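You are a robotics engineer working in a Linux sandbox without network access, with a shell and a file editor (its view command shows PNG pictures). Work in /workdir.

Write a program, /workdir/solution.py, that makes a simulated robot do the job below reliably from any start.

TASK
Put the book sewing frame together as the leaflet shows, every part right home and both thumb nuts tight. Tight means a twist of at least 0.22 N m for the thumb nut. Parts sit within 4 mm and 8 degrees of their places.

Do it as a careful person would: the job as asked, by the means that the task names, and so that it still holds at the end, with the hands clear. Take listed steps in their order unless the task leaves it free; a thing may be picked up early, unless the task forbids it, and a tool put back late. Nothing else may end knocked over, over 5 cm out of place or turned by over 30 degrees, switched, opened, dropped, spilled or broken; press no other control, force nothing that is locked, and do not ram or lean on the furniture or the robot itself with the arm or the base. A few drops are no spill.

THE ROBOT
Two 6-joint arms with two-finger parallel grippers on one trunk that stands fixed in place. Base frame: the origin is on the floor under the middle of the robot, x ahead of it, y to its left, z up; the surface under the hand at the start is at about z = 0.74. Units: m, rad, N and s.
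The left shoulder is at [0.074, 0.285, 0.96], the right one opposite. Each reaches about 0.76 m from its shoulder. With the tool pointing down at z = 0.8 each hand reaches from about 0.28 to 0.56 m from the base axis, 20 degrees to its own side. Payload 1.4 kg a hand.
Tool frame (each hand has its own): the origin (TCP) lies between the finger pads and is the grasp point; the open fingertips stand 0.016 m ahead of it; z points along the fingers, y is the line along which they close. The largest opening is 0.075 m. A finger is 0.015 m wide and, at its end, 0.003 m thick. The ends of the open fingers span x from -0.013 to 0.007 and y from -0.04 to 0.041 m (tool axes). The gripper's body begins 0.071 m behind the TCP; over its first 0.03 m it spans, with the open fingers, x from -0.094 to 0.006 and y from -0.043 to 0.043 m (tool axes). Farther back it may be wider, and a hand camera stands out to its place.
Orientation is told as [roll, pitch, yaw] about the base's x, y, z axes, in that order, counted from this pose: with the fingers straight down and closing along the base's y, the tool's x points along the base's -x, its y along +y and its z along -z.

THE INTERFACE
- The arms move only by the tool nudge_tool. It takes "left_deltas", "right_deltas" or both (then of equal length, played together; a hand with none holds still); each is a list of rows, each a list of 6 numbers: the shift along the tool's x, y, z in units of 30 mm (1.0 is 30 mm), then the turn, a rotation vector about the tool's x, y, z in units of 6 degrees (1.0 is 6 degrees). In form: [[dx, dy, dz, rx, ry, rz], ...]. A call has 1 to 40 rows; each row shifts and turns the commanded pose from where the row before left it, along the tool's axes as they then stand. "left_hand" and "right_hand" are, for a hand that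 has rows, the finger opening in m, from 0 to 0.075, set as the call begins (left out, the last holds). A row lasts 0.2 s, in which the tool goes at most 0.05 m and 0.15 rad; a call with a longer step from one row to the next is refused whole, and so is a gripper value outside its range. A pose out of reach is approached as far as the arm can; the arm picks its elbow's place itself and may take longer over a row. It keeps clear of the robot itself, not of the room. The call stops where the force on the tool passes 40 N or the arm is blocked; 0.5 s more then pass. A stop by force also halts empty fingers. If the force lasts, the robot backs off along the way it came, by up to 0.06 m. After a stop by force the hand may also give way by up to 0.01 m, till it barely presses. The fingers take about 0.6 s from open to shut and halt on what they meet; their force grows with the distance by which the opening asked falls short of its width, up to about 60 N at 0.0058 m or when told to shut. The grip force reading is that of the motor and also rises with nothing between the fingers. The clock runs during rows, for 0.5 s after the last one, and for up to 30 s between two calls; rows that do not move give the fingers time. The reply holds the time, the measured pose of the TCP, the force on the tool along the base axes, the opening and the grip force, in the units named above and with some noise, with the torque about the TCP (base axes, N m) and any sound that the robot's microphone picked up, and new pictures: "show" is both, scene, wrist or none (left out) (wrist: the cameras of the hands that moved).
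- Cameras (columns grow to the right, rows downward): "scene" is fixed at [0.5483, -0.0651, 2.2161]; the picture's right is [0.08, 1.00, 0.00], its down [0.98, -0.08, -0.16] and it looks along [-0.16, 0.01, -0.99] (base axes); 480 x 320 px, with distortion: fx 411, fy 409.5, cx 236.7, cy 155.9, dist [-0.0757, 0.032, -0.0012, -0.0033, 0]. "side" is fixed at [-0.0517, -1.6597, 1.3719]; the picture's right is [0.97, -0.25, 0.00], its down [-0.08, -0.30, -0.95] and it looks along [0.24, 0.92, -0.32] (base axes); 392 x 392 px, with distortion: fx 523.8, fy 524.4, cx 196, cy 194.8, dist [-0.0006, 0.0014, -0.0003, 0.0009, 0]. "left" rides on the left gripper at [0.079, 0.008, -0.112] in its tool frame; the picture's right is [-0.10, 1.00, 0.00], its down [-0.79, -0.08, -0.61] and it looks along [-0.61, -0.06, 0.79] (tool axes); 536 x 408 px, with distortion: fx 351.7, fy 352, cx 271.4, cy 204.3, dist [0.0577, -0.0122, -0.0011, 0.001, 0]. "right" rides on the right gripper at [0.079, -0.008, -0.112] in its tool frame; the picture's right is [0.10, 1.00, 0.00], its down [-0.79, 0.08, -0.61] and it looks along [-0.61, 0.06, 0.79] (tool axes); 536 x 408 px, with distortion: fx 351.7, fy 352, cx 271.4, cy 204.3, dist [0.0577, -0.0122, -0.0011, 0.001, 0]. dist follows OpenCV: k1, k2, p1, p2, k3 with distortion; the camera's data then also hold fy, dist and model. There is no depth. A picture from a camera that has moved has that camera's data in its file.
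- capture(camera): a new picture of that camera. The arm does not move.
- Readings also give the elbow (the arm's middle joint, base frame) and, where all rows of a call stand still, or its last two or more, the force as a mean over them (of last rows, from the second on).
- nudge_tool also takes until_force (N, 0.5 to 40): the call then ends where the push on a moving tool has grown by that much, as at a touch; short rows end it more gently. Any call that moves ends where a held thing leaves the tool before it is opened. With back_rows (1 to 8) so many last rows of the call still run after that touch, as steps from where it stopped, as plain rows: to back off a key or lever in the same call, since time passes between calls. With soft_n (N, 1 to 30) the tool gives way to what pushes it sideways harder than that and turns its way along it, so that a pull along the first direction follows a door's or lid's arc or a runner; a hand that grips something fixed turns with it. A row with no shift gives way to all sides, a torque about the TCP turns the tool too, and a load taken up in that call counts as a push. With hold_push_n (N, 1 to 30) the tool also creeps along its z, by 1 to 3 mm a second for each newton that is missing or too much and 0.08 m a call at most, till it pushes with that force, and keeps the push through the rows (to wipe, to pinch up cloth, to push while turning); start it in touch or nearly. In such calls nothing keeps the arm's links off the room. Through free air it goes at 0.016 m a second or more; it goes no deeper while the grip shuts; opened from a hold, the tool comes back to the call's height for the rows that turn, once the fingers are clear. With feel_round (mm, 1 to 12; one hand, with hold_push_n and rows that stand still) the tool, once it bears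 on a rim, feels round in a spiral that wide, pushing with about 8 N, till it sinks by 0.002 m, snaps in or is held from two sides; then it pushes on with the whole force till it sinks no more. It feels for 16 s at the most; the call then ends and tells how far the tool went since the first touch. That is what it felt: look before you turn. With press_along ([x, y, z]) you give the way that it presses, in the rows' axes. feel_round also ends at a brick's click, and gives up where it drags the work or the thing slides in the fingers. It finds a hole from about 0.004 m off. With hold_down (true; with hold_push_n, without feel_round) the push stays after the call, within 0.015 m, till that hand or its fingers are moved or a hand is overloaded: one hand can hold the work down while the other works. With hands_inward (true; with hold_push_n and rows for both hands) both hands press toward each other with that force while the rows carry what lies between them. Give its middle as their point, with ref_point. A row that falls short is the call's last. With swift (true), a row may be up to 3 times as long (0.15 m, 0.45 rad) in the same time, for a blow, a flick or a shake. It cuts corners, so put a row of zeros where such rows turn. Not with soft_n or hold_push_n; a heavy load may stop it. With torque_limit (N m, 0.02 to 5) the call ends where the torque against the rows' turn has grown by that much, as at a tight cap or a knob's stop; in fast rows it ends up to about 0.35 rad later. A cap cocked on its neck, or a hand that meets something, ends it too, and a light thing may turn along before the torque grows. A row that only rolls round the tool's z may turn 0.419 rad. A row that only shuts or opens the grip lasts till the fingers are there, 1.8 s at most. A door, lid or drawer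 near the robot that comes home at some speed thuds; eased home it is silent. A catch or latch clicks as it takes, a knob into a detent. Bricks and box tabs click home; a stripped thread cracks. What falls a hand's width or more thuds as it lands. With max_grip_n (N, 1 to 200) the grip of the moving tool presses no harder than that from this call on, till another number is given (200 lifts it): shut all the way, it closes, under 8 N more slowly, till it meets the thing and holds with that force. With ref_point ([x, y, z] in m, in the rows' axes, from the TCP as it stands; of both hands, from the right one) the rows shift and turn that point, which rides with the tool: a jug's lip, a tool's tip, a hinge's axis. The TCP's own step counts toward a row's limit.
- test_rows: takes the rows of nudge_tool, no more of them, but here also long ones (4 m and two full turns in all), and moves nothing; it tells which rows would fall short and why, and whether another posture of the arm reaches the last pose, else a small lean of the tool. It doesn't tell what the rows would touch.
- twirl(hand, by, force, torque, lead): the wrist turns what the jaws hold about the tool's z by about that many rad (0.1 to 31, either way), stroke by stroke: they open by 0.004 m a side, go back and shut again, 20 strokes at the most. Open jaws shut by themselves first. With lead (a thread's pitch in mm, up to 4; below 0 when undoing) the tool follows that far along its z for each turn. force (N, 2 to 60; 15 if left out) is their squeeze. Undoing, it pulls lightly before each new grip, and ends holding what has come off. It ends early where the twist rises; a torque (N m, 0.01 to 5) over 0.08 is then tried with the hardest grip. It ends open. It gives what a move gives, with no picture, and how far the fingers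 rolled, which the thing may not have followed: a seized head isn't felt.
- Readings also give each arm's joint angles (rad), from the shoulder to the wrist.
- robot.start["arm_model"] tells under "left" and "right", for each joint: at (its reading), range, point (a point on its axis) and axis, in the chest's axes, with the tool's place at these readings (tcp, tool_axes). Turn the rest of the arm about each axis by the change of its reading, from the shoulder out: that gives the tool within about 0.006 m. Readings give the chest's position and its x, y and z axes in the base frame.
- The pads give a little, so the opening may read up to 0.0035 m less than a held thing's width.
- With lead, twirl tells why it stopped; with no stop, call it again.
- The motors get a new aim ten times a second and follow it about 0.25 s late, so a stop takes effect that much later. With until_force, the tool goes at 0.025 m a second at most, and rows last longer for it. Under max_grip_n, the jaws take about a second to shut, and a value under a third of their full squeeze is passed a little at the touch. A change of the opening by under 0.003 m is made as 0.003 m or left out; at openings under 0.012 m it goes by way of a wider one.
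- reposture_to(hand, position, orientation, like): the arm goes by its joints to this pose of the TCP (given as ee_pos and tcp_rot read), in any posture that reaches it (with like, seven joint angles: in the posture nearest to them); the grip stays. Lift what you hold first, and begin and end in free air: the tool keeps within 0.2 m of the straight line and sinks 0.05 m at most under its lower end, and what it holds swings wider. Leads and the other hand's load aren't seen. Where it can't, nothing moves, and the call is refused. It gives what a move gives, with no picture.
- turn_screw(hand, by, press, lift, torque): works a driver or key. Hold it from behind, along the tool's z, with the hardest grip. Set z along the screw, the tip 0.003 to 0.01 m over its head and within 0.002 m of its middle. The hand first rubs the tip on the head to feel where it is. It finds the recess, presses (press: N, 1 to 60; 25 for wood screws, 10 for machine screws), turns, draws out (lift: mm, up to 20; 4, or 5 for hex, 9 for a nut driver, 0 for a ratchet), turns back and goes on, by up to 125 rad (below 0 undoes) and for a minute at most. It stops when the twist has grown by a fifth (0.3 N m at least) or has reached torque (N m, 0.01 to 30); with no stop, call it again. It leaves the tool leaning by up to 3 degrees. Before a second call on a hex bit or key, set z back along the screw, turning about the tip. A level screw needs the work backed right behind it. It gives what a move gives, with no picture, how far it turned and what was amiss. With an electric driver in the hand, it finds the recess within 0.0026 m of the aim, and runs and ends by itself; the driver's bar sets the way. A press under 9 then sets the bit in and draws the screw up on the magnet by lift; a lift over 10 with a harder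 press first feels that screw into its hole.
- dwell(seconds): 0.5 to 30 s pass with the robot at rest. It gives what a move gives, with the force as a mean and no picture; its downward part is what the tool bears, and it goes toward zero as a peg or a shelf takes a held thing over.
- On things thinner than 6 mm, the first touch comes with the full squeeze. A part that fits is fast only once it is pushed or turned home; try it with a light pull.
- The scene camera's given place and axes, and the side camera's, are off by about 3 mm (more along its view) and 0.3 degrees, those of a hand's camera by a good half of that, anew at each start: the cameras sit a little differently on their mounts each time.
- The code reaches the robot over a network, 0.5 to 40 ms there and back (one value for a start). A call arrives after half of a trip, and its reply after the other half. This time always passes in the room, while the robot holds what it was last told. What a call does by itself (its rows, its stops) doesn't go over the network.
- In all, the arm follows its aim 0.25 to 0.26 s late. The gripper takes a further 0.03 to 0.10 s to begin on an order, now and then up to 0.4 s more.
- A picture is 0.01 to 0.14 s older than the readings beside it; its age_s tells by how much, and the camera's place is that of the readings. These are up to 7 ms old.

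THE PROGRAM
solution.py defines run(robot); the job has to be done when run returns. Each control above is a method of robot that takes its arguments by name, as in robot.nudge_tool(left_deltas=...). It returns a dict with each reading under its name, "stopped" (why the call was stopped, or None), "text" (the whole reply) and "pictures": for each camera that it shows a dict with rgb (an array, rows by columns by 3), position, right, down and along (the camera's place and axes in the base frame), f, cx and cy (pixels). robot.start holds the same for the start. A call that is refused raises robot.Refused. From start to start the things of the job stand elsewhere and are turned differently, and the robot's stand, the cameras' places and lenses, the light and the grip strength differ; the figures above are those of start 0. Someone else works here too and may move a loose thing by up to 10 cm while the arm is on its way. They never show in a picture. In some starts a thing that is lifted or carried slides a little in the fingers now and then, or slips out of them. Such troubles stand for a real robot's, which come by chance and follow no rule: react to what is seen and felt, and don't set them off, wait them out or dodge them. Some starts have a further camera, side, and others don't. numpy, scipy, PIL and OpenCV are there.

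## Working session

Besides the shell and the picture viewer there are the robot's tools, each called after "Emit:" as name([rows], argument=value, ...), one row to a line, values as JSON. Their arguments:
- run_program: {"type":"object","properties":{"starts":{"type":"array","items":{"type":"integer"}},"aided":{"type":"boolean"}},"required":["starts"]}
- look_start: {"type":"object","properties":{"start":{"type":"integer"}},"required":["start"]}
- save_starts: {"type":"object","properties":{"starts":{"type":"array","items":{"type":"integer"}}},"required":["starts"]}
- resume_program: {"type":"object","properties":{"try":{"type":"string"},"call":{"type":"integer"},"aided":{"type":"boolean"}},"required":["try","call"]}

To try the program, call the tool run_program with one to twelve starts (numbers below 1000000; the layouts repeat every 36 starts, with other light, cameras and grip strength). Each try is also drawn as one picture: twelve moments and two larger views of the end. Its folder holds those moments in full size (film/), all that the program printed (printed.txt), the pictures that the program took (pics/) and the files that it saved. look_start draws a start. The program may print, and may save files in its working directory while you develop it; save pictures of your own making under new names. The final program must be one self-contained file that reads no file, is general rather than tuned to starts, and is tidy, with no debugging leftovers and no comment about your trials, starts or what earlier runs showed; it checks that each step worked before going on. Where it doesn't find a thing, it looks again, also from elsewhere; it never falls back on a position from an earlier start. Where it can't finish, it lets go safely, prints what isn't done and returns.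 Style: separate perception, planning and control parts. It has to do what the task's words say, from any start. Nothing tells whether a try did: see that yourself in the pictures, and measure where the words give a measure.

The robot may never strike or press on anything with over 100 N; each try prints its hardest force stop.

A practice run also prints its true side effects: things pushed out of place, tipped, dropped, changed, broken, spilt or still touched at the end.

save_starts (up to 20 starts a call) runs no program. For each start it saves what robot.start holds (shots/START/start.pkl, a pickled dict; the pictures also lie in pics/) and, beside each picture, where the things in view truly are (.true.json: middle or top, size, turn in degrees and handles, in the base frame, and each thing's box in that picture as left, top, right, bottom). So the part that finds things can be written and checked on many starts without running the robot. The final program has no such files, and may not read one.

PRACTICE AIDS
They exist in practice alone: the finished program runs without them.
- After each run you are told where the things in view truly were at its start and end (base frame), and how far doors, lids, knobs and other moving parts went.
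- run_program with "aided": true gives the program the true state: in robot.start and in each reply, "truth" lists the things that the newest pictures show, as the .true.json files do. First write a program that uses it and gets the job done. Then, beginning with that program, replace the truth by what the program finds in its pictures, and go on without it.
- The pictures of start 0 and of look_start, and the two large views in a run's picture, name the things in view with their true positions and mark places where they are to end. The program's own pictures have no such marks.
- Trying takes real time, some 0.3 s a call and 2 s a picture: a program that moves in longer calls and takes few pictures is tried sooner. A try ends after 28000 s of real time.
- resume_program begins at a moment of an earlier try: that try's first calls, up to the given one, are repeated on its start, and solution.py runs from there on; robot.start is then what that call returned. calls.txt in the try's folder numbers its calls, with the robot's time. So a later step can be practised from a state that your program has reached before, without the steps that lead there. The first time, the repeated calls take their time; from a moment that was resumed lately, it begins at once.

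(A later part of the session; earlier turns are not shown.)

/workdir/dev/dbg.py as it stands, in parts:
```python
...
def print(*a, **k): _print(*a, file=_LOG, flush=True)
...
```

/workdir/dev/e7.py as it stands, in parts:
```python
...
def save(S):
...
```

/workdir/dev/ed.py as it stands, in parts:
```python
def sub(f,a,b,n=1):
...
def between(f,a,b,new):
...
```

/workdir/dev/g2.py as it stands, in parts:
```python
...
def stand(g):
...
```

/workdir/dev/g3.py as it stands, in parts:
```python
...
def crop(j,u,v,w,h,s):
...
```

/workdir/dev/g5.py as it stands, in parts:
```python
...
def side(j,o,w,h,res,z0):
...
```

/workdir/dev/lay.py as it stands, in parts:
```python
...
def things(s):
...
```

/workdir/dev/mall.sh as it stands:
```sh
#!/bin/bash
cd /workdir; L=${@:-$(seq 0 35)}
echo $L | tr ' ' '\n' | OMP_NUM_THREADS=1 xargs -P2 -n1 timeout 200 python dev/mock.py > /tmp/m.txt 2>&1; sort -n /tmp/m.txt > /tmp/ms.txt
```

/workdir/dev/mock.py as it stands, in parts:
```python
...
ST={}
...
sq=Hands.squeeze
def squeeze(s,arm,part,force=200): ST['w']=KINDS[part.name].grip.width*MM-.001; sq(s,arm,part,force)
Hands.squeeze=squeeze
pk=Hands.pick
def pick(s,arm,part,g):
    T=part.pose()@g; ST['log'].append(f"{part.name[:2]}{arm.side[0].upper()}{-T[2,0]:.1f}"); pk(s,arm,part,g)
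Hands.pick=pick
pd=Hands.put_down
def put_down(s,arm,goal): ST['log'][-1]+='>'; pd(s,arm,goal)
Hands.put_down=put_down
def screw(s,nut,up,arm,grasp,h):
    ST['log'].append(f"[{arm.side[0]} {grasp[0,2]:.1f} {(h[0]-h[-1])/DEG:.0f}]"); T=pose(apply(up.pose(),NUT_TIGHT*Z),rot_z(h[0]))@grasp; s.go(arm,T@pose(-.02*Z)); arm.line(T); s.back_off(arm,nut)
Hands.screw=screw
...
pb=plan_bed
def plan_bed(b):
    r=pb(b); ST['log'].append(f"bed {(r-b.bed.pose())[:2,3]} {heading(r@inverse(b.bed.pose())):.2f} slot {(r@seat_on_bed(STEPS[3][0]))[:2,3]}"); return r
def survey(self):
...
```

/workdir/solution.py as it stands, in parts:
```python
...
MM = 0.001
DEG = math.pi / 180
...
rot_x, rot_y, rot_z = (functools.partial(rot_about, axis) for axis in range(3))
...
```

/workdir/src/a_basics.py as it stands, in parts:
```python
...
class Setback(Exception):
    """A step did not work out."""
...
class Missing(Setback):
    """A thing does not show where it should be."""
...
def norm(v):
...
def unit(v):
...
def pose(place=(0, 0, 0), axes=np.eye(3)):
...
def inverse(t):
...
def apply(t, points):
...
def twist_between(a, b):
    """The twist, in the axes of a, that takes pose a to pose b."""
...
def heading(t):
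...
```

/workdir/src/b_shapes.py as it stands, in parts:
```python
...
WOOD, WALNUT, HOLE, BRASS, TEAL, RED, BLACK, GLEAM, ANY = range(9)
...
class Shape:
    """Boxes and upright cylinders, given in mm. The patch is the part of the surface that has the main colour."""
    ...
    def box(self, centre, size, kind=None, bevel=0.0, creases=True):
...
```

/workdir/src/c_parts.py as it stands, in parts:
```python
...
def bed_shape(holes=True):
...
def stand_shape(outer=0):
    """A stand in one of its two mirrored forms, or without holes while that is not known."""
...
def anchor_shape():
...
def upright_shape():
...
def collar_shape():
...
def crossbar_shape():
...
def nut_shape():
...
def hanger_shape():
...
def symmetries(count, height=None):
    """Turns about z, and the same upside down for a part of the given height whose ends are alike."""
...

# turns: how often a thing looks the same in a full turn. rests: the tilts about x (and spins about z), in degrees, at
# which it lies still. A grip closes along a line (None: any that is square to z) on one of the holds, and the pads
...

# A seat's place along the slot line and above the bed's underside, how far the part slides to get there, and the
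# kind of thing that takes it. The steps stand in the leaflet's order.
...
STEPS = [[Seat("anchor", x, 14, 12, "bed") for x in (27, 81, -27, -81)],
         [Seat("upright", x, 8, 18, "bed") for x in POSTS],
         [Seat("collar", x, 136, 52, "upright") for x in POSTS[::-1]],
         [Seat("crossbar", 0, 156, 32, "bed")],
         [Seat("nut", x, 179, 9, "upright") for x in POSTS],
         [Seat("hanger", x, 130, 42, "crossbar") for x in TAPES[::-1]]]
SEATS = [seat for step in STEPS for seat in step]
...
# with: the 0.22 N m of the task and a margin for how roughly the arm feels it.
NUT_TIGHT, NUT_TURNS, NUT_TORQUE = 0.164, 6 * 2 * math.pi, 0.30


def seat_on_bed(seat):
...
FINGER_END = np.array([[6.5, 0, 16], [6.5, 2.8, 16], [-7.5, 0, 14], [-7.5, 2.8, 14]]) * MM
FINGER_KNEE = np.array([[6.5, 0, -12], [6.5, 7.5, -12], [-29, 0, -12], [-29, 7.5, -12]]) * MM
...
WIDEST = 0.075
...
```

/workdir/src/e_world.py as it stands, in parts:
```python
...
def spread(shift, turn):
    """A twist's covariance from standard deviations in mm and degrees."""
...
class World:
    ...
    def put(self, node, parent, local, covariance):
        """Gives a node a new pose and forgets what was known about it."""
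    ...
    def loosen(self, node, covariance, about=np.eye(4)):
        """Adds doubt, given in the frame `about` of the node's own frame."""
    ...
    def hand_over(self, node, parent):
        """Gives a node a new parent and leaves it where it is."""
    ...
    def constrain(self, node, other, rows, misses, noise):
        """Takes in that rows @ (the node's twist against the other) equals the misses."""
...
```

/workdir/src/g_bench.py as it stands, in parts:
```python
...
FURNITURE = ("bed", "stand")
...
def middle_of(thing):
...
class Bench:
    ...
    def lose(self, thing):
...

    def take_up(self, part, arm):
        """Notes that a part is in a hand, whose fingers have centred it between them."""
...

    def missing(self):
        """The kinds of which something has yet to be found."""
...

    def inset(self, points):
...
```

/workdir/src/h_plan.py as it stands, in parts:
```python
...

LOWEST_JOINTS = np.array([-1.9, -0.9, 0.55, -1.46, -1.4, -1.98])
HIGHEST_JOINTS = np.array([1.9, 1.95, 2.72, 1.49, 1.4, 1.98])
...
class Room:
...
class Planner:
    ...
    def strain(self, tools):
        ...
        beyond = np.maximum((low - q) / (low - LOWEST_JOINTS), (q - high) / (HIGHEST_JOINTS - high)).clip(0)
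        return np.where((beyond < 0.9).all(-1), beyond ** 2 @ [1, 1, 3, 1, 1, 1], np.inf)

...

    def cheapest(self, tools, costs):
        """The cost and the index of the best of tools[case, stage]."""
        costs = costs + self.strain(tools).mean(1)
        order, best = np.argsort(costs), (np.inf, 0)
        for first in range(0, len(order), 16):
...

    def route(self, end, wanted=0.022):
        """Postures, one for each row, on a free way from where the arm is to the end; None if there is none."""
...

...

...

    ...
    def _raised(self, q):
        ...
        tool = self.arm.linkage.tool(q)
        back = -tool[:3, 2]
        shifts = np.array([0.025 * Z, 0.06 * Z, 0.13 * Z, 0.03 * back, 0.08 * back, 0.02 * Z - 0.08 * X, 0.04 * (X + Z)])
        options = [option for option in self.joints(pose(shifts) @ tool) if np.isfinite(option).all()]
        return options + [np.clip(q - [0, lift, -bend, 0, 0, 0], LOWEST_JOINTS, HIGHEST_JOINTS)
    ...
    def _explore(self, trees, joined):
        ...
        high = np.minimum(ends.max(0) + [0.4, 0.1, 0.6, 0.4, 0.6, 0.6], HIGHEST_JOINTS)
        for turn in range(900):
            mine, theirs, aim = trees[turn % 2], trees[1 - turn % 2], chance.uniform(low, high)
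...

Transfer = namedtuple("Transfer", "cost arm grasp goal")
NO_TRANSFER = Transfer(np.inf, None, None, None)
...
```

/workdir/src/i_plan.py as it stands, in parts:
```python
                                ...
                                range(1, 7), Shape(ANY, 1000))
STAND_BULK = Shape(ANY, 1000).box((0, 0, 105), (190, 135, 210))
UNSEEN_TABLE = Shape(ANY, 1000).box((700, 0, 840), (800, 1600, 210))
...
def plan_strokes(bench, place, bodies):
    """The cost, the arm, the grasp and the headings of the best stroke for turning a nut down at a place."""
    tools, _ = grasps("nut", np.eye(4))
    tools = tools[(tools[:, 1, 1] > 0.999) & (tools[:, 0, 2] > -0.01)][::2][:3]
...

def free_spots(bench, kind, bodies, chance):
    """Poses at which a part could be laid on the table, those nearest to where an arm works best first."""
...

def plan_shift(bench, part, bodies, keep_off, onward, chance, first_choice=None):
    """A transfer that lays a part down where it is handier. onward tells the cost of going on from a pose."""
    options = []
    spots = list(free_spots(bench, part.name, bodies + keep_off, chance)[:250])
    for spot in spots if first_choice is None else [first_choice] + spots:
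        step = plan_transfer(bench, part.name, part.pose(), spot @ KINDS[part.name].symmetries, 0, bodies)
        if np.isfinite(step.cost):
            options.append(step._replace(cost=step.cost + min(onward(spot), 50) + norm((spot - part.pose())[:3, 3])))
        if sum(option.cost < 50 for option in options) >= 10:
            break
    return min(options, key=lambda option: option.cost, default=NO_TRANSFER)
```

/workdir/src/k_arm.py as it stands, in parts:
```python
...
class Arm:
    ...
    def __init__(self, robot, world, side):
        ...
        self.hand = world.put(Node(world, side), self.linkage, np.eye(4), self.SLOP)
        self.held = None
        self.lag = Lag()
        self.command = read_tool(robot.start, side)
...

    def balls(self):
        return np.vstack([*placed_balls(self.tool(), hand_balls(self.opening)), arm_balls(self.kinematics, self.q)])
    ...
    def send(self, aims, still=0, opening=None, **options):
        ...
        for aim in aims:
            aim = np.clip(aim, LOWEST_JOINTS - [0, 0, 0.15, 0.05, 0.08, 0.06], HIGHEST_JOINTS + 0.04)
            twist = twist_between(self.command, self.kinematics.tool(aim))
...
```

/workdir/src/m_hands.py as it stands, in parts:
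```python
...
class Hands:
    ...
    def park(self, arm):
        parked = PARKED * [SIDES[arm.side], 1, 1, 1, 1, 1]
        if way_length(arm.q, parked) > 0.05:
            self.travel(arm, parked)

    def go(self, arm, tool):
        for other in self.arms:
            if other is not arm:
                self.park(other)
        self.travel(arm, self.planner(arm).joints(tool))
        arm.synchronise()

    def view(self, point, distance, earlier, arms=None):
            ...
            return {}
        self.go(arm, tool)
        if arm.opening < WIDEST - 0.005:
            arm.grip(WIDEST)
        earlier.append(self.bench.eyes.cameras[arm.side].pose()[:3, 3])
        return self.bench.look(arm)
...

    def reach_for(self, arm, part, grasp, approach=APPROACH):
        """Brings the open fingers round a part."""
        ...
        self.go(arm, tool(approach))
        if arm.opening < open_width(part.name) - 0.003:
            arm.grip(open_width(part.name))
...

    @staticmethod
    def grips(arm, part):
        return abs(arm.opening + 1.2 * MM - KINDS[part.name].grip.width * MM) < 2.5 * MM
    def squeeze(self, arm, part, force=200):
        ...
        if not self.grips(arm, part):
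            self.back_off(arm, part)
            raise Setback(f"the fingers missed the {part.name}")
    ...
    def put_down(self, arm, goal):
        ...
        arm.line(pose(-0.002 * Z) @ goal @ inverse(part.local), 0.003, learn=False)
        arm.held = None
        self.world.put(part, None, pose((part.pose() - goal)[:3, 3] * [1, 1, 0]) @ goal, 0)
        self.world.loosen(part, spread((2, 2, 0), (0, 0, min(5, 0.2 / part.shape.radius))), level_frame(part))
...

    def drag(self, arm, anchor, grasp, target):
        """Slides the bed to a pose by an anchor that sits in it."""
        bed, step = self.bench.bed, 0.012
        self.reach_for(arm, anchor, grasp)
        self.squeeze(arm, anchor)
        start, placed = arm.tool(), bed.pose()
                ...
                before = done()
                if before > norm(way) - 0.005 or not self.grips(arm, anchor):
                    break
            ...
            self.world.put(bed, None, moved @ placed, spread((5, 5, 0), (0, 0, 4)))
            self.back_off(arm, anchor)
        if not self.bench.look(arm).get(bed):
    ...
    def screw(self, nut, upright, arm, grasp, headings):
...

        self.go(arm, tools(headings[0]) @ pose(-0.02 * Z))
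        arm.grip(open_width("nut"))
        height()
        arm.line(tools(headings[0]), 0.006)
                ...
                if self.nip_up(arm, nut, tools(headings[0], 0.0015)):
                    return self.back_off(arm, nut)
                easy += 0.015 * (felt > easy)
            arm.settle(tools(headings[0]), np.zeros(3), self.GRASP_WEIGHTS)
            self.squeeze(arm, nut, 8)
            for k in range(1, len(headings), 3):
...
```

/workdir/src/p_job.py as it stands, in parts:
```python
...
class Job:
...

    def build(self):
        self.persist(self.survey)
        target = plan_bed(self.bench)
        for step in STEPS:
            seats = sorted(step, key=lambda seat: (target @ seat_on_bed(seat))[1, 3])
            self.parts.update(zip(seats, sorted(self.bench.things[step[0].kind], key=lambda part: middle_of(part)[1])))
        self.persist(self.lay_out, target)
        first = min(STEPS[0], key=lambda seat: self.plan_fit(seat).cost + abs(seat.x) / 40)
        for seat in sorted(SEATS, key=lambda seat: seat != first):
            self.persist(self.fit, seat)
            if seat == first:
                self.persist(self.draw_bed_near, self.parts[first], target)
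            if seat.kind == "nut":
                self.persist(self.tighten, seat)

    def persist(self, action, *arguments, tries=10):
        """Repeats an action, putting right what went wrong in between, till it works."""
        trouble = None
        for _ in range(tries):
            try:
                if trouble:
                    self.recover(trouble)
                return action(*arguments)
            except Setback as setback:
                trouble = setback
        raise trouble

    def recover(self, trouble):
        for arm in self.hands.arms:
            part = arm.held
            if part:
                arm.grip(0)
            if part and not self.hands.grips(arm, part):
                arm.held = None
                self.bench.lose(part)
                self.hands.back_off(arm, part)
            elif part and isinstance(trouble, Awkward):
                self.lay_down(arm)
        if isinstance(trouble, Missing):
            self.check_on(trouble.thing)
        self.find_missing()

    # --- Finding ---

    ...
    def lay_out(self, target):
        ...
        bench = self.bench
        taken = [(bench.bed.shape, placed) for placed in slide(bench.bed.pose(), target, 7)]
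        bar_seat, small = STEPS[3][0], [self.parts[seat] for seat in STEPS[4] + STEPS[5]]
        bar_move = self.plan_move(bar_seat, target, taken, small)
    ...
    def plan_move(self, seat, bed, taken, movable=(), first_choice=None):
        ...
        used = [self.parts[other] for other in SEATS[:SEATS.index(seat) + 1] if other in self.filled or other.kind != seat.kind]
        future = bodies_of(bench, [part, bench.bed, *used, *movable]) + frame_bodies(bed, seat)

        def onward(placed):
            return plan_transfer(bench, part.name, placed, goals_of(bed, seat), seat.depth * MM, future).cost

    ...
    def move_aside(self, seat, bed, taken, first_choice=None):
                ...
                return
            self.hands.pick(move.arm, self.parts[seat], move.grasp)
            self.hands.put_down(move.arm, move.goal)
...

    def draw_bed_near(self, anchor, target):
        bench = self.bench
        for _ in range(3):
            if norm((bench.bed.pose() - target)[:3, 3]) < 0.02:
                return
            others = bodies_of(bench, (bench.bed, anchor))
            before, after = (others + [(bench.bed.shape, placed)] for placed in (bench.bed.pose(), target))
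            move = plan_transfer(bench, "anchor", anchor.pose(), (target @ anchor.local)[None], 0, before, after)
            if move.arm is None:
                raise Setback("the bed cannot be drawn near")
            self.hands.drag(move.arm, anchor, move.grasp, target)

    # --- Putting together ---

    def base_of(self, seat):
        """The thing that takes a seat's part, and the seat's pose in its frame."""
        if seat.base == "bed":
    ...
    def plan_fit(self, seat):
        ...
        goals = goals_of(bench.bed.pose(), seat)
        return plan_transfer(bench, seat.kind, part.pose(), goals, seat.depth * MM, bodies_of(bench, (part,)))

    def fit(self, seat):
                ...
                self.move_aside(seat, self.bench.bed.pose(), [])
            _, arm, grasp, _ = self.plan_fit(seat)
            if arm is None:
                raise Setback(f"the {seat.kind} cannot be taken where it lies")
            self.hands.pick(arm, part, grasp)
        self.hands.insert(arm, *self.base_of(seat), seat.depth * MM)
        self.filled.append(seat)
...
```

```bash
cd /workdir/dev; cp -r ../src ../src_old2; cat > /tmp/p2.py <<'EOF'
from ed import *
between('src/c_parts.py','# turns: how often','# A seat\'s place','''# A grip closes along one of its lines on one of its holds, where the pads can bear on a stretch of the part's z axis.
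# turns: how often a thing looks the same in a full turn. rests: the tilts about x (and spins about z), in degrees, at
# which it lies still. A part is fitted with its first grip; the others only serve to get it out of an awkward place.
Grip = namedtuple("Grip", "lines width holds stretch")
Kind = namedtuple("Kind", "count shape turns symmetries rests grips")
STANDING, LYING = (0, 0), (90, 0)
ALL_ROUND = rot_z(np.arange(12) * 15 * DEG) @ X
KINDS = {
    "bed": Kind(1, bed_shape(holes=False), 2, symmetries(2), [STANDING], []),
    "stand": Kind(2, stand_shape(), 2, symmetries(2), [STANDING], []),
    "crossbar": Kind(1, crossbar_shape(), 2, symmetries(2, 16), [STANDING],
                     [Grip([Y], 28, [(x, 0, 8) for x in (0, -20, 20, -40, 40)], (0, 16))]),
    "upright": Kind(2, upright_shape(), 4, symmetries(4), [LYING, (90, 30), (90, 60), STANDING],
                    [Grip(ALL_ROUND, 27, [(0, 0, 121)], (115, 128))]),
    "collar": Kind(2, collar_shape(), 16, symmetries(16, 20), [STANDING, LYING],
                   [Grip(ALL_ROUND, 30, [(0, 0, 10)], (0, 20))]),
    "nut": Kind(2, nut_shape(), 8, symmetries(16, 18), [STANDING, LYING], [Grip(ALL_ROUND, 36, [(0, 0, 9)], (0, 18))]),
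    "anchor": Kind(4, anchor_shape(), 2, symmetries(2), [LYING, STANDING],
                   [Grip([X], 28, [(0, 0, 28), (0, 0, 19)], (0, 34)), Grip([Z], 34, [(0, 0, 17)], None)]),
    "hanger": Kind(4, hanger_shape(), 2, symmetries(2), [(79, 0), STANDING, (180, 0)],
                   [Grip(ALL_ROUND, 20, [(0, 0, 50)], (42, 56)),
                    Grip(unit([X + 0.7 * Z, X - 0.7 * Z]), 22, [(0, 0, 49)], None),
                    Grip(unit([Z + 0.1 * Y, Z - 0.1 * Y]), 56, [(0, 0, 28)], None)]),
}

''')
between('src/h_plan.py','Transfer = namedtuple',None,'''Transfer = namedtuple("Transfer", "cost arm grip grasp goal")
NO_TRANSFER = Transfer(np.inf, None, None, None, None)
APPROACH = 0.045
LIFT = 0.03
OVERHEAD = 0.022
PAD_TIP, PAD_MIDLINE = np.array([-0.5, 0, 15]) * MM, unit([-0.35, 0, -1])


def open_width(grip):
    return (grip.width + 14) * MM


def grasps(kind, grip, placed):
    """Tool poses, in a part's frame, for taking it as it lies, and a cost for each."""
    lines, up = np.vstack([grip.lines, np.negative(grip.lines)]), placed[2, :3]
    options = list(itertools.product(lines[abs(lines @ up) < 0.4], np.linspace(-0.72, 0.84, 14), grip.holds))
    if not options:
        return np.zeros((0, 4, 4)), np.zeros(0)
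    lines, tilts, holds = (np.array(column) for column in zip(*options))
    ahead = unit(np.cross(lines, up))
    axes = np.stack([ahead, lines, np.cross(ahead, lines)], -1) @ rot_y(-tilts) @ FINGERS_DOWN
    rise = up @ axes
    corners = np.vstack([FINGER_END, FINGER_KNEE]) + Y * open_width(grip) / 2 - PAD_TIP
    lowest = (rise @ np.vstack([corners, corners * [1, -1, 1]]).T).min(1)
    height = holds * MM @ up - (KINDS[kind].shape.surface @ up).min()
    below = np.minimum(0.009, np.maximum(height - 0.0025, 0.8 * height))
    spots = PAD_TIP + PAD_MIDLINE * ((below + lowest) / (rise @ PAD_MIDLINE))[:, None]
    tools, costs = pose(holds * MM, axes) @ pose(-spots), 8 * (lines @ up) ** 2 + (holds[:, 0] / 60) ** 2
    if grip.stretch is None:
        return tools, costs + 2 + 0.02 * grip.width
    bearing = holds[:, None] * [MM, MM, 0] + (np.arange(*grip.stretch)[:, None] + 0.5) * MM * Z
    x, _, z = np.moveaxis(apply(inverse(tools), bearing), -1, 0) / MM
    covered = ((x < 5.5) & (z < 14) & (x > 0.83 * z - 18.5)).sum(1)
    return tools[covered >= 5], (costs + 2 / np.maximum(covered, 1))[covered >= 5]


def staged(tools, rises, backs):
    """For each tool pose, the same raised and the same drawn back along the fingers."""
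    return np.stack([pose(rise * Z) @ tools for rise in rises] + [tools @ pose(-back * Z) for back in backs], -3)


def plan_placing(planner, tools, costs, goals, depth, roughly=False):
    """The cost, the grasp and the goal with which a part is best set down, or slid down by a depth."""
    placings = (goals[:, None] @ tools).reshape(-1, 4, 4)
    costs = np.tile(costs, len(goals)) + 0.6 * (placings[:, 2, 0] + 0.25) ** 2
    able = np.flatnonzero(placings[:, 2, 2] < -0.15)
    if not len(able):
        return np.inf, None, None
    short = pose(min(0.005, depth / 4) * Z) @ placings[able]
    cost, k = planner.cheapest(staged(short, (0, depth + OVERHEAD), (0.025,)), costs[able], roughly)
    return cost, tools[able[k] % len(tools)], goals[able[k] // len(tools)]


class Pickings:
    """The ways in which the arms can take a part as it is placed among some bodies."""

    def __init__(self, bench, kind, placed, bodies, any_grip=False):
        self.level, self.bodies, self.ways = bench.level, bodies, []
        for grip in KINDS[kind].grips[:None if any_grip else 1]:
            tools, costs = grasps(kind, grip, placed)
            stages = staged(placed @ tools, (0, LIFT), (APPROACH / 2, APPROACH))
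            for arm in bench.arms.values():
                planner = Planner(arm, self.level, bodies, open_width(grip))
                total = costs + planner.strain(stages).mean(1)
                if np.isfinite(total).any():
                    total[np.isfinite(total)] += planner.crowding(stages[np.isfinite(total)])
                if np.isfinite(total).any():
                    self.ways.append((planner, grip, tools[np.isfinite(total)], total[np.isfinite(total)]))

    def transfer(self, goals, depth=0.0, bodies=None, roughly=False):
        """The best way to one of the goals, maybe among other bodies than at the start."""
        options = [NO_TRANSFER]
        for planner, grip, tools, costs in self.ways:
            planner = Planner(planner.arm, self.level, bodies, open_width(grip)) if bodies else planner
            cost, grasp, goal = plan_placing(planner, tools, costs, goals, depth, roughly)
            options.append(Transfer(cost, planner.arm, grip, grasp, goal))
        return min(options, key=lambda option: option.cost)


''')
sub('src/h_plan.py','self.level, self.bodies, self.ways = bench.level, bodies, []','self.level, self.ways = bench.level, []')
sub('src/h_plan.py','''    def cheapest(self, tools, costs):
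        """The cost and the index of the best of tools[case, stage]."""
        costs = costs + self.strain(tools).mean(1)
''','''    def cheapest(self, tools, costs, roughly=False):
        """The cost and the index of the best of tools[case, stage]; roughly, by the postures alone."""
        costs = costs + self.strain(tools).mean(1)
        if roughly:
            return costs.min(), costs.argmin()
''')
sub('src/h_plan.py','''        return np.where((beyond < 0.9).all(-1), beyond ** 2 @ [1, 1, 3, 1, 1, 1], np.inf)''',
'''        troubled = sum(1.2 * np.exp(-(norm(q - posture) / 0.35) ** 2) for posture in self.arm.shunned)
        return np.where((beyond < 0.93).all(-1), beyond ** 2 @ [1, 1, 3.5, 1, 1, 1] + troubled, np.inf)''')
sub('src/h_plan.py','-0.9, 0.55,','-0.9, 0.47,')
sub('src/k_arm.py','[0, 0, 0.15, 0.05','[0, 0, 0.1, 0.05')
between('src/h_plan.py','    def route(self','    @staticmethod\n    def _total','''    def route(self, end):
        """Postures, one for each row, on a free way from where the arm is to the end; None if there is none."""
        ways = (self._way(np.array([self.arm.q, end]), margin) for margin in (0.022, 0.012, 0.005, 0))
        return next((self._paced(way) for way in ways if way), None)

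    def _way(self, ends, margin):
        gaps = np.maximum(self.clearance(ends), [-0.03, -0.002])

        def joined(a, b):
            path = np.linspace(a, b, math.ceil(way_length(a, b) / 0.008) + 2)[1:]
            need = (gaps - 0.0015 + 0.12 * way_length(path[:, None], ends)).min(1).clip(max=margin)
            return all((self.clearance(path[k::4]) >= need[k::4]).all() for k in range(min(4, len(path))))

        if joined(*ends):
            return list(ends)
        outs = [[[q]] + [[q, up] for up in self._raised(q) if joined(q, up)] for q in ends]
        pairs = sorted(itertools.product(*outs), key=lambda pair: self._total(pair[0] + pair[1][::-1]))
        return next((a + b[::-1] for a, b in pairs[1:] if joined(a[-1], b[-1])), None) or self._explore(outs, joined)

''')
sub('src/h_plan.py','''        back = -tool[:3, 2]
        shifts = np.array([0.025 * Z, 0.06 * Z, 0.13 * Z, 0.03 * back, 0.08 * back, 0.02 * Z - 0.08 * X, 0.04 * (X + Z)])
''','''        back, aside = -tool[:3, 2], np.cross(tool[:3, 1], Z)
        shifts = np.array([0.025 * Z, 0.06 * Z, 0.13 * Z, 0.03 * back, 0.08 * back, 0.02 * Z - 0.08 * aside, 0.04 * (aside + Z)])
''')
sub('src/h_plan.py','range(900)','range(400)')
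# layout planning
sub('src/i_plan.py','grasps("nut", np.eye(4))','grasps("nut", NUT_GRIP, np.eye(4))')
sub('src/i_plan.py','open_width("nut")','open_width(NUT_GRIP)')
sub('src/c_parts.py','2 * math.pi, 0.30\n','2 * math.pi, 0.30\nNUT_GRIP = KINDS["nut"].grips[0]\n')
between('src/i_plan.py','def plan_bed','def free_spots','''def plan_bed(bench, parts):
    """Where the bed should stand, so that each part is within easy reach of its seat."""
    now, shape = bench.bed.pose(), bench.bed.shape
    stands = [(stand.shape, stand.pose()) for stand in bench.things["stand"]]
    loose = [thing for thing in bench.world.things if thing.parent is None and thing.name not in FURNITURE]
    spare = min(0.015, gaps(stands, shape, now[None])[0] - 0.001)
    bar, nuts = STEPS[3][0], STEPS[4]
    bar_grasps = grasps("crossbar", KINDS["crossbar"].grips[0], np.eye(4))
    planners = [Planner(arm, bench.level, [], WIDEST) for arm in bench.arms.values()]
    pickings = {seat: Pickings(bench, seat.kind, parts[seat].pose(), bodies_of(bench, (parts[seat],)))
                for seat in STEPS[0] + STEPS[1] if parts[seat].parent is not bench.bed}

    def costs(bed, way):
        yield min(6, *(plan_placing(p, *bar_grasps, goals_of(bed, bar), bar.depth * MM, True)[0] for p in planners))
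        for nut in nuts:
            place = (bed @ seat_on_bed(nut))[:3, 3]
            yield min(6, plan_strokes(bench, place, [])[0]) + 20 * max(0, 0.37 - place[0])
        for seat, picking in pickings.items():
            yield 0.2 * min(5, picking.transfer(goals_of(bed, seat), seat.depth * MM + 0.01, roughly=True).cost) ** 2
        for thing in loose if len(way) else ():
            yield 0.15 * (gaps([(shape, placed) for placed in way], thing.shape, thing.pose()[None])[0] < 0.02)

    moves = np.array(list(itertools.product(np.arange(-0.24, 0.061, 0.03), np.linspace(-0.12, 0.12, 9), (-0.25, 0, 0.25))))
    moves = moves[(abs(moves[:, 2]) < 4.5 * norm(moves[:, :2])) & (norm(moves) > 0.001)]
    best = (sum(costs(now, [])), now)
    for cost, (x, y, turn) in sorted(zip(0.6 + 3 * norm(moves * [1, 1.3, 0.4]), map(tuple, moves))):
        bed = pose((x, y, 0)) @ now @ pose(axes=rot_z(turn))
        way = slide(now, bed, 7)
        if gaps(stands, shape, way).min() > spare and bench.inset(apply(bed, shape.surface)).min() > 0.01:
            for cost in itertools.accumulate(costs(bed, way), initial=cost):
                if cost > best[0]:
                    break
            else:
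                best = (cost, bed)
    return best[1]


''')
between('src/i_plan.py','def plan_shift',None,'''def plan_shift(bench, part, bodies, keep_off, onward, chance, first_choice=None):
    """A transfer that lays a part down where it is handier. onward tells the cost of going on from a pose."""
    pickings, options = Pickings(bench, part.name, part.pose(), bodies, any_grip=True), [NO_TRANSFER]
    spots = list(free_spots(bench, part.name, bodies + keep_off, chance)[:200]) if pickings.ways else []
    for spot in spots if first_choice is None else [first_choice] + spots:
        step = pickings.transfer(spot @ KINDS[part.name].symmetries)
        if np.isfinite(step.cost):
            options.append(step._replace(cost=step.cost + min(onward(spot), 50) + norm((spot - part.pose())[:3, 3])))
        if sum(option.cost < 50 for option in options) >= 12:
            break
    return min(options, key=lambda option: option.cost)


''')
# arm / bench
sub('src/k_arm.py','        self.held = None\n','        self.held, self.hold = None, None\n        self.bound_for, self.shunned = None, []\n')
between('src/g_bench.py','    def take_up','    def missing','''    def take_up(self, part, arm, grip):
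        """Notes that a part is in a hand, whose fingers have centred it between them."""
        self.world.hand_over(part, arm.hand)
        arm.held, arm.hold, tool = part, grip, inverse(part.local)
        self.world.loosen(part, spread((0.6, 3, 0.6), (3, 1.5, 3) if grip.stretch else 8), tool)
        points = (np.outer(grip.stretch, Z) if grip.stretch else np.array(grip.holds)) * MM
        if len(grip.lines) == 1:
            points = np.vstack([points, points[0] + 0.02 * np.cross(Z, grip.lines[0])])
        rows = np.hstack([np.tile(tool[:3, 1], (len(points), 1)), np.cross(points, tool[:3, 1])])
        self.world.constrain(part, arm.hand, rows, -apply(part.local, points)[:, 1], 0.25 * MM)

''')
# hands
between('src/m_hands.py','    def reach_for','    def put_down','''    def reach_for(self, part, transfer):
        """Brings the open fingers round a part."""
        def tool(back):
            return part.pose() @ transfer.grasp @ pose(-back * Z)

        arm, opening, planned = transfer.arm, open_width(transfer.grip), tool(0)
        self.go(arm, tool(APPROACH), opening)
        if not self.bench.look(arm).get(part):
            raise Missing(part)
        if norm(twist_between(planned, tool(0)) * [1, 1, 1, 0.05, 0.05, 0.05]) > 0.012:
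            raise Setback(f"the {part.name} lies otherwise than it seemed")
        arm.line(tool(0.02))
        if self.bench.look(arm).get(part) is False:
            raise Missing(part)
        arm.line(tool(0.002), 0.006)
        if middle_of(part)[2] - self.bench.floor(middle_of(part)) > 0.004 and transfer.grip.width < 50:
            arm.settle(tool(0), np.zeros(3), self.GRASP_WEIGHTS, 2)
        else:
            arm.settle(tool(0.002), np.zeros(3), self.GRASP_WEIGHTS, 2)
            arm.dip(arm.tool()[:3, 3], 0.007)

    def squeeze(self, arm, grip, force=200):
        arm.grip(0, max_grip_n=force)
        if not arm.spans(grip):
            arm.grip(0)
        if not arm.spans(grip):
            self.back_off(arm, grip)
            raise Setback("the fingers missed their part")

    def back_off(self, arm, grip):
        arm.held = None
        arm.grip(None, still=0)
        arm.grip(max(open_width(grip), min(arm.opening + 0.008, WIDEST)))
        for shift in (-0.025 * arm.tool()[:3, 2], 0.02 * Z, -0.012 * arm.tool()[:3, 2]):
            if np.isfinite(self.planner(arm).joints(pose(shift) @ arm.tool())).all():
                return arm.line(pose(shift) @ arm.tool())

    def pick(self, part, transfer):
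        arm = transfer.arm
        self.reach_for(part, transfer)
        self.squeeze(arm, transfer.grip)
        self.bench.take_up(part, arm, transfer.grip)
        arm.line(pose(LIFT * Z) @ arm.tool(), 0.006, still=2, learn=False)
        self.check_hold(arm)

    def check_hold(self, arm):
        if not arm.spans(arm.hold):
            raise Setback(f"the {arm.held.name} slipped")
        return self.bench.look(arm)

''')
sub('src/m_hands.py','''    def go(self, arm, tool):
        for other in self.arms:
            if other is not arm:
                self.park(other)
        self.travel(arm, self.planner(arm).joints(tool))
        arm.synchronise()
''','''    def go(self, arm, tool, opening=None):
        """Takes a hand to a pose; its fingers go to an opening at whichever end leaves them the narrower on the way."""
        for other in self.arms:
            if other is not arm:
                self.park(other)
        if opening and opening < arm.opening - 0.003 and self.planner(arm, opening).clearance(arm.q[None])[0] > 0.004:
            arm.grip(opening, still=1)
        arm.bound_for = self.planner(arm).joints(tool)
        self.travel(arm, arm.bound_for)
        if opening and abs(opening - arm.opening) > 0.003:
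            arm.grip(opening, still=2)
        arm.synchronise()
''')
sub('src/m_hands.py','''        self.go(arm, tool)
        if arm.opening < WIDEST - 0.005:
            arm.grip(WIDEST)
''','''        self.go(arm, tool, WIDEST)
''')
s=open('/workdir/src/m_hands.py').read()
s=s.replace('''        arm.held = None
        self.world.put(part''','''        self.world.put(part''').replace('self.back_off(arm, part)','self.back_off(arm, arm.hold)').replace('open_width(part.name)','open_width(arm.hold)')
s=s.replace('open_width("nut")','open_width(NUT_GRIP)').replace('self.squeeze(arm, nut','self.squeeze(arm, NUT_GRIP').replace('self.back_off(arm, nut)','self.back_off(arm, NUT_GRIP)')
s=s.replace('''        self.go(arm, tools(headings[0]) @ pose(-0.02 * Z))
        arm.grip(open_width(NUT_GRIP))
''','''        self.go(arm, tools(headings[0]) @ pose(-0.02 * Z), open_width(NUT_GRIP))
''')
s=s.replace('''    def drag(self, arm, anchor, grasp, target):''','''    def drag(self, anchor, transfer, target):''').replace('''        bed, step = self.bench.bed, 0.012
        self.reach_for(arm, anchor, grasp)
        self.squeeze(arm, anchor)''','''        arm, grip, bed, step = transfer.arm, transfer.grip, self.bench.bed, 0.012
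        self.reach_for(anchor, transfer)
        self.squeeze(arm, grip)''').replace('self.grips(arm, anchor)','arm.spans(grip)').replace('self.back_off(arm, anchor)','self.back_off(arm, grip)')
open('/workdir/src/m_hands.py','w').write(s)
sub('src/k_arm.py','''    def balls(self):''','''    def spans(self, grip):
        """Whether the fingers stand as far apart as they would in a grip."""
        return abs(self.opening + (1.3 - grip.width) * MM) < 2.5 * MM

    def balls(self):''')
# job
between('src/p_job.py','    def build(self)','    # --- Finding','''    def build(self):
        self.persist(self.survey)
        bed = self.bench.bed.pose()
        for step in STEPS:
            seats = sorted(step, key=lambda seat: (bed @ seat_on_bed(seat))[1, 3])
            self.parts.update(zip(seats, sorted(self.bench.things[step[0].kind], key=lambda part: middle_of(part)[1])))
        target = plan_bed(self.bench, self.parts)
        self.persist(self.lay_out, target)
        first = min(STEPS[0], key=lambda seat: self.plan_fit(seat).cost + abs(seat.x) / 40)
        for seat in sorted(SEATS, key=lambda seat: seat != first):
            self.persist(self.fit, seat)
            if seat == first:
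                self.persist(self.draw_bed_near, self.parts[first], target)
            if seat.kind == "nut":
                self.persist(self.tighten, seat)

    def persist(self, action, *arguments, tries=10):
        """Repeats an action, putting right what went wrong in between, till it works."""
        trouble = None
        for arm in self.hands.arms:
            arm.shunned = []
        for _ in range(tries):
            try:
                if trouble:
                    self.recover(trouble)
                return action(*arguments)
            except Setback as setback:
                trouble = setback
        raise trouble

    def recover(self, trouble):
        for arm in self.hands.arms:
            if arm.bound_for is not None and np.isfinite(arm.bound_for).all():
                arm.shunned.append(arm.bound_for)
            arm.bound_for = None
            if arm.held:
                arm.grip(0)
            if arm.held and not arm.spans(arm.hold):
                self.bench.lose(arm.held)
                self.hands.back_off(arm, arm.hold)
            elif arm.held and isinstance(trouble, Awkward):
                self.lay_down(arm)
        if isinstance(trouble, Missing):
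            self.check_on(trouble.thing)
        self.find_missing()

''')
sub('src/m_hands.py','''        if way_length(arm.q, parked) > 0.05:
''','''        arm.bound_for = None
        if way_length(arm.q, parked) > 0.05:
''')
sub('src/p_job.py','plan_transfer(bench, part.name, placed, goals_of(bed, seat), seat.depth * MM, future).cost','Pickings(bench, part.name, placed, future).transfer(goals_of(bed, seat), seat.depth * MM).cost')
sub('src/p_job.py','''+ frame_bodies(bed, seat)
''','''+ frame_bodies(bed, seat)
        future += [(BED_BULK, bed)] if len(taken) > 1 else []
''')
sub('src/i_plan.py','STAND_BULK =','BED_BULK = Shape(ANY, 1000).box((0, 0, 13), (345, 175, 26))\nSTAND_BULK =')
sub('src/p_job.py','''for placed in slide(bench.bed.pose(), target, 7)]''','''for placed in slide(bench.bed.pose(), target, 7)]
        taken = taken if norm((bench.bed.pose() - target)[:3, 3]) > 0.02 else []''')
sub('src/p_job.py','self.hands.pick(move.arm, self.parts[seat], move.grasp)','self.hands.pick(self.parts[seat], move)')
sub('src/p_job.py','open_width(part.name)','open_width(arm.hold)')
between('src/p_job.py','    def draw_bed_near','    # --- Putting','''    def draw_bed_near(self, anchor, target):
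        bench, bed = self.bench, self.bench.bed
        for _ in range(4):
            if norm((bed.pose() - target)[:3, 3]) < 0.02:
                return
            others = bodies_of(bench, (bed, anchor))
            pickings = Pickings(bench, "anchor", anchor.pose(), others + [(bed.shape, bed.pose())])
            for stage in slide(bed.pose(), target, 4)[:0:-1]:
                move = pickings.transfer((stage @ anchor.local)[None], bodies=others + [(bed.shape, stage)])
                if move.arm:
                    self.hands.drag(anchor, move, stage)
                    break
            else:
                return

''')
sub('src/p_job.py','''        return plan_transfer(bench, seat.kind, part.pose(), goals, seat.depth * MM, bodies_of(bench, (part,)))''','''        return Pickings(bench, seat.kind, part.pose(), bodies_of(bench, (part,))).transfer(goals, seat.depth * MM)''')
sub('src/p_job.py','''            _, arm, grasp, _ = self.plan_fit(seat)
            if arm is None:
                raise Setback(f"the {seat.kind} cannot be taken where it lies")
            self.hands.pick(arm, part, grasp)
''','''            transfer = self.plan_fit(seat)
            arm = transfer.arm
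            if arm is None:
                raise Setback(f"the {seat.kind} cannot be taken where it lies")
            self.hands.pick(part, transfer)
''')
# mock
sub('dev/mock.py',"def squeeze(s,arm,part,force=200): ST['w']=KINDS[part.name].grip.width*MM-.001; sq(s,arm,part,force)","def squeeze(s,arm,grip,force=200): ST['w']=grip.width*MM-.001; sq(s,arm,grip,force)")
between('dev/mock.py','def pick(','Hands.pick=pick','''def pick(s,part,t):
    T=part.pose()@t.grasp; ST['log'].append(f"{part.name[:2]}{t.arm.side[0].upper()}{-T[2,0]:.1f}"+('' if t.grip.stretch else f'w{t.grip.width}')+(f'({t.cost:.1f})' if t.cost>3 else '')); pk(s,part,t)
''')
sub('dev/mock.py','s.back_off(arm,nut)','s.back_off(arm,NUT_GRIP)')
sub('dev/mock.py','''def plan_bed(b):
    r=pb(b); ST['log'].append(f"bed {(r-b.bed.pose())[:2,3]} {heading(r@inverse(b.bed.pose())):.2f} slot''','''def plan_bed(b,p):
    r=pb(b,p); ST['log'].append(f"{(r-b.bed.pose())[:2,3]} {heading(r@inverse(b.bed.pose())):.1f}''')
EOF
PYTHONPATH=. python /tmp/p2.py; cd ..; dev/mall.sh 1 2 5 7 9 13 14 18; cat /tmp/ms.txt
```

```text
1 OK 12s [-0.12  0.  ] -0.0 [0.39 0.14] haL0.5w56(5.3)> haL0.2(3.0)> crL0.2> anL0.4 anR0.7 anR0.5 anL0.4 upL0.6 upR0.6 coR0.5 coL0.2 crL0.2 nuL0.6 [l 0.0 222] nuR0.7 [l 0.5 150] haR0.0 haR0.0 haR0.0 haR-0.2
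2 OK 14s [-0.06  0.  ] 0.0 [ 0.39 -0.01] haR0.7w56(6.6)> haR0.6> haL0.7(3.8)> crL0.2> anR0.4 anR0.4 anL0.2 anL0.4 upL0.4 upR0.5 coR0.2 coL0.2 crR0.5 nuL0.2 [l 0.0 222] nuR0.2 [r 0.0 222] haR-0.6 haR-0.3 haL0.3 haL-0.3
5 OK 12s [-0.09 -0.03] -0.0 [ 0.39 -0.  ] haL0.7> crR0.2> anL0.5 anR0.2 anR0.4 anL0.4 upL0.5 upR0.5 coR0.2 coL0.2 crL0.5 nuL0.1 [l 0.0 222] nuR0.2 [r 0.0 222] haR-0.3 haR-0.4 haL0.3 haL-0.4
7 OK 16s [-0.12  0.  ] 0.0 [ 0.38 -0.01] haR0.2> haL0.2> haL-0.2> crR-0.5> ~ anL0.6 anL0.4 anR0.1 anR0.4 upR0.1 ~ upL0.4 ~ coL0.2 coR0.2 crR0.4 nuR0.4 [r 0.0 222] nuL0.7 [l 0.0 222] haL-0.5 haL-0.5 haR-0.2 haR-0.4
9 FAIL 5s [-0.03 -0.03] -0.0 [0.37 0.04] haL0.2> ~ anL0.1 anR0.0 !!the anchor cannot be taken where it lies
13 FAIL 3s [0. 0.] -0.0 [0.45 0.17] haL0.6w22(5.6)> haL0.5> anL0.2 anL0.4 !!the anchor cannot be taken where it lies
14 FAIL 10s [-0.06  0.  ] -0.3 [0.41 0.04] haR0.7w22(5.0)> crL0.2> anL0.5 anR0.4 anR0.4 anL0.4 upL0.6 upR0.5 coR0.4 coL0.4 crL0.5 nuL0.6 [l 0.0 222] nuR0.4 [r 0.2 172] haR0.6w56(6.6)> haR-0.3 haR0.0 haL-0.5 !!the hanger cannot be taken where it lies
18 OK 14s [-0.12  0.  ] -0.2 [ 0.4  -0.03] haR0.0> nuL0.1> haL0.7> crL0.4> ~ anR0.5 anR0.4 anL0.4 anL0.4 upL0.4 upR0.4 coR0.2 coL0.4 crL0.6 nuL0.2 ~ [l 0.0 222] nuR0.1 [r 0.0 229] haR-0.5 haR-0.5 haR-0.2 haR-0.6
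```

```bash
cd /workdir; ls runs/024*/film | head -20; python - <<'EOF'
from PIL import Image
import glob
fs=sorted(glob.glob('/workdir/runs/024*/film/*'))
for f in fs[-3:]: print(f,Image.open(f).size)
im=Image.open(glob.glob('/workdir/runs/023*/film.png')[0]); print(im.size)
EOF
```

```text
00_243s.png
01_259s.png
02_276s.png
03_293s.png
04_310s.png
05_327s.png
06_327s.png
07_345s.png
08_368s.png
09_394s.png
10_415s.png
11_426s.png
/workdir/runs/024_start22/film/09_394s.png (640, 400)
/workdir/runs/024_start22/film/10_415s.png (640, 400)
/workdir/runs/024_start22/film/11_426s.png (640, 400)
(1280, 1000)
```

```bash
cd /workdir; python - <<'EOF'
from PIL import Image
import glob,json,numpy as np,pickle
W=Image.new('RGB',(1500,1000))
k=0
for s in range(36):
    st=pickle.load(open(f'shots/{s}/start.pkl','rb'))
    if 'side' not in st['pictures']: continue
    p=st['pictures']['side']
    for side in ('left','right'):
        d=np.array(st[side+'_ee_pos'])+[.03,0,.06]-p['position']; z=d@p['along']; u=p['f']*(d@p['right'])/z+p['cx']; v=p['f']*(d@p['down'])/z+p['cy']; r=.12*p['f']/z
        if r>45 and 0<u<p['rgb'].shape[1] and 20<v<p['rgb'].shape[0] and k<6:
            print(s,side,r,np.round(d,2))
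            im=Image.fromarray((255*(p['rgb']/255)**.6).astype('uint8')).crop((int(u-r),int(v-r),int(u+r),int(v+r))).resize((500,500),Image.BICUBIC); W.paste(im,(k%3*500,k//3*500)); k+=1
W.save('v/a.png')
EOF
```

```text
1 left 110.45579317750165 [ 0.01 -0.54  0.01]
1 right 53.32353238856104 [ 0.07 -1.09 -0.04]
2 left 71.36041612650037 [ 0.53 -0.67 -0.24]
3 left 56.318666664512534 [ 0.45 -0.57 -0.23]
4 left 58.29063417759092 [ 0.01 -0.77 -0.2 ]
5 right 58.60595880762576 [-0.14  0.82 -0.07]
```

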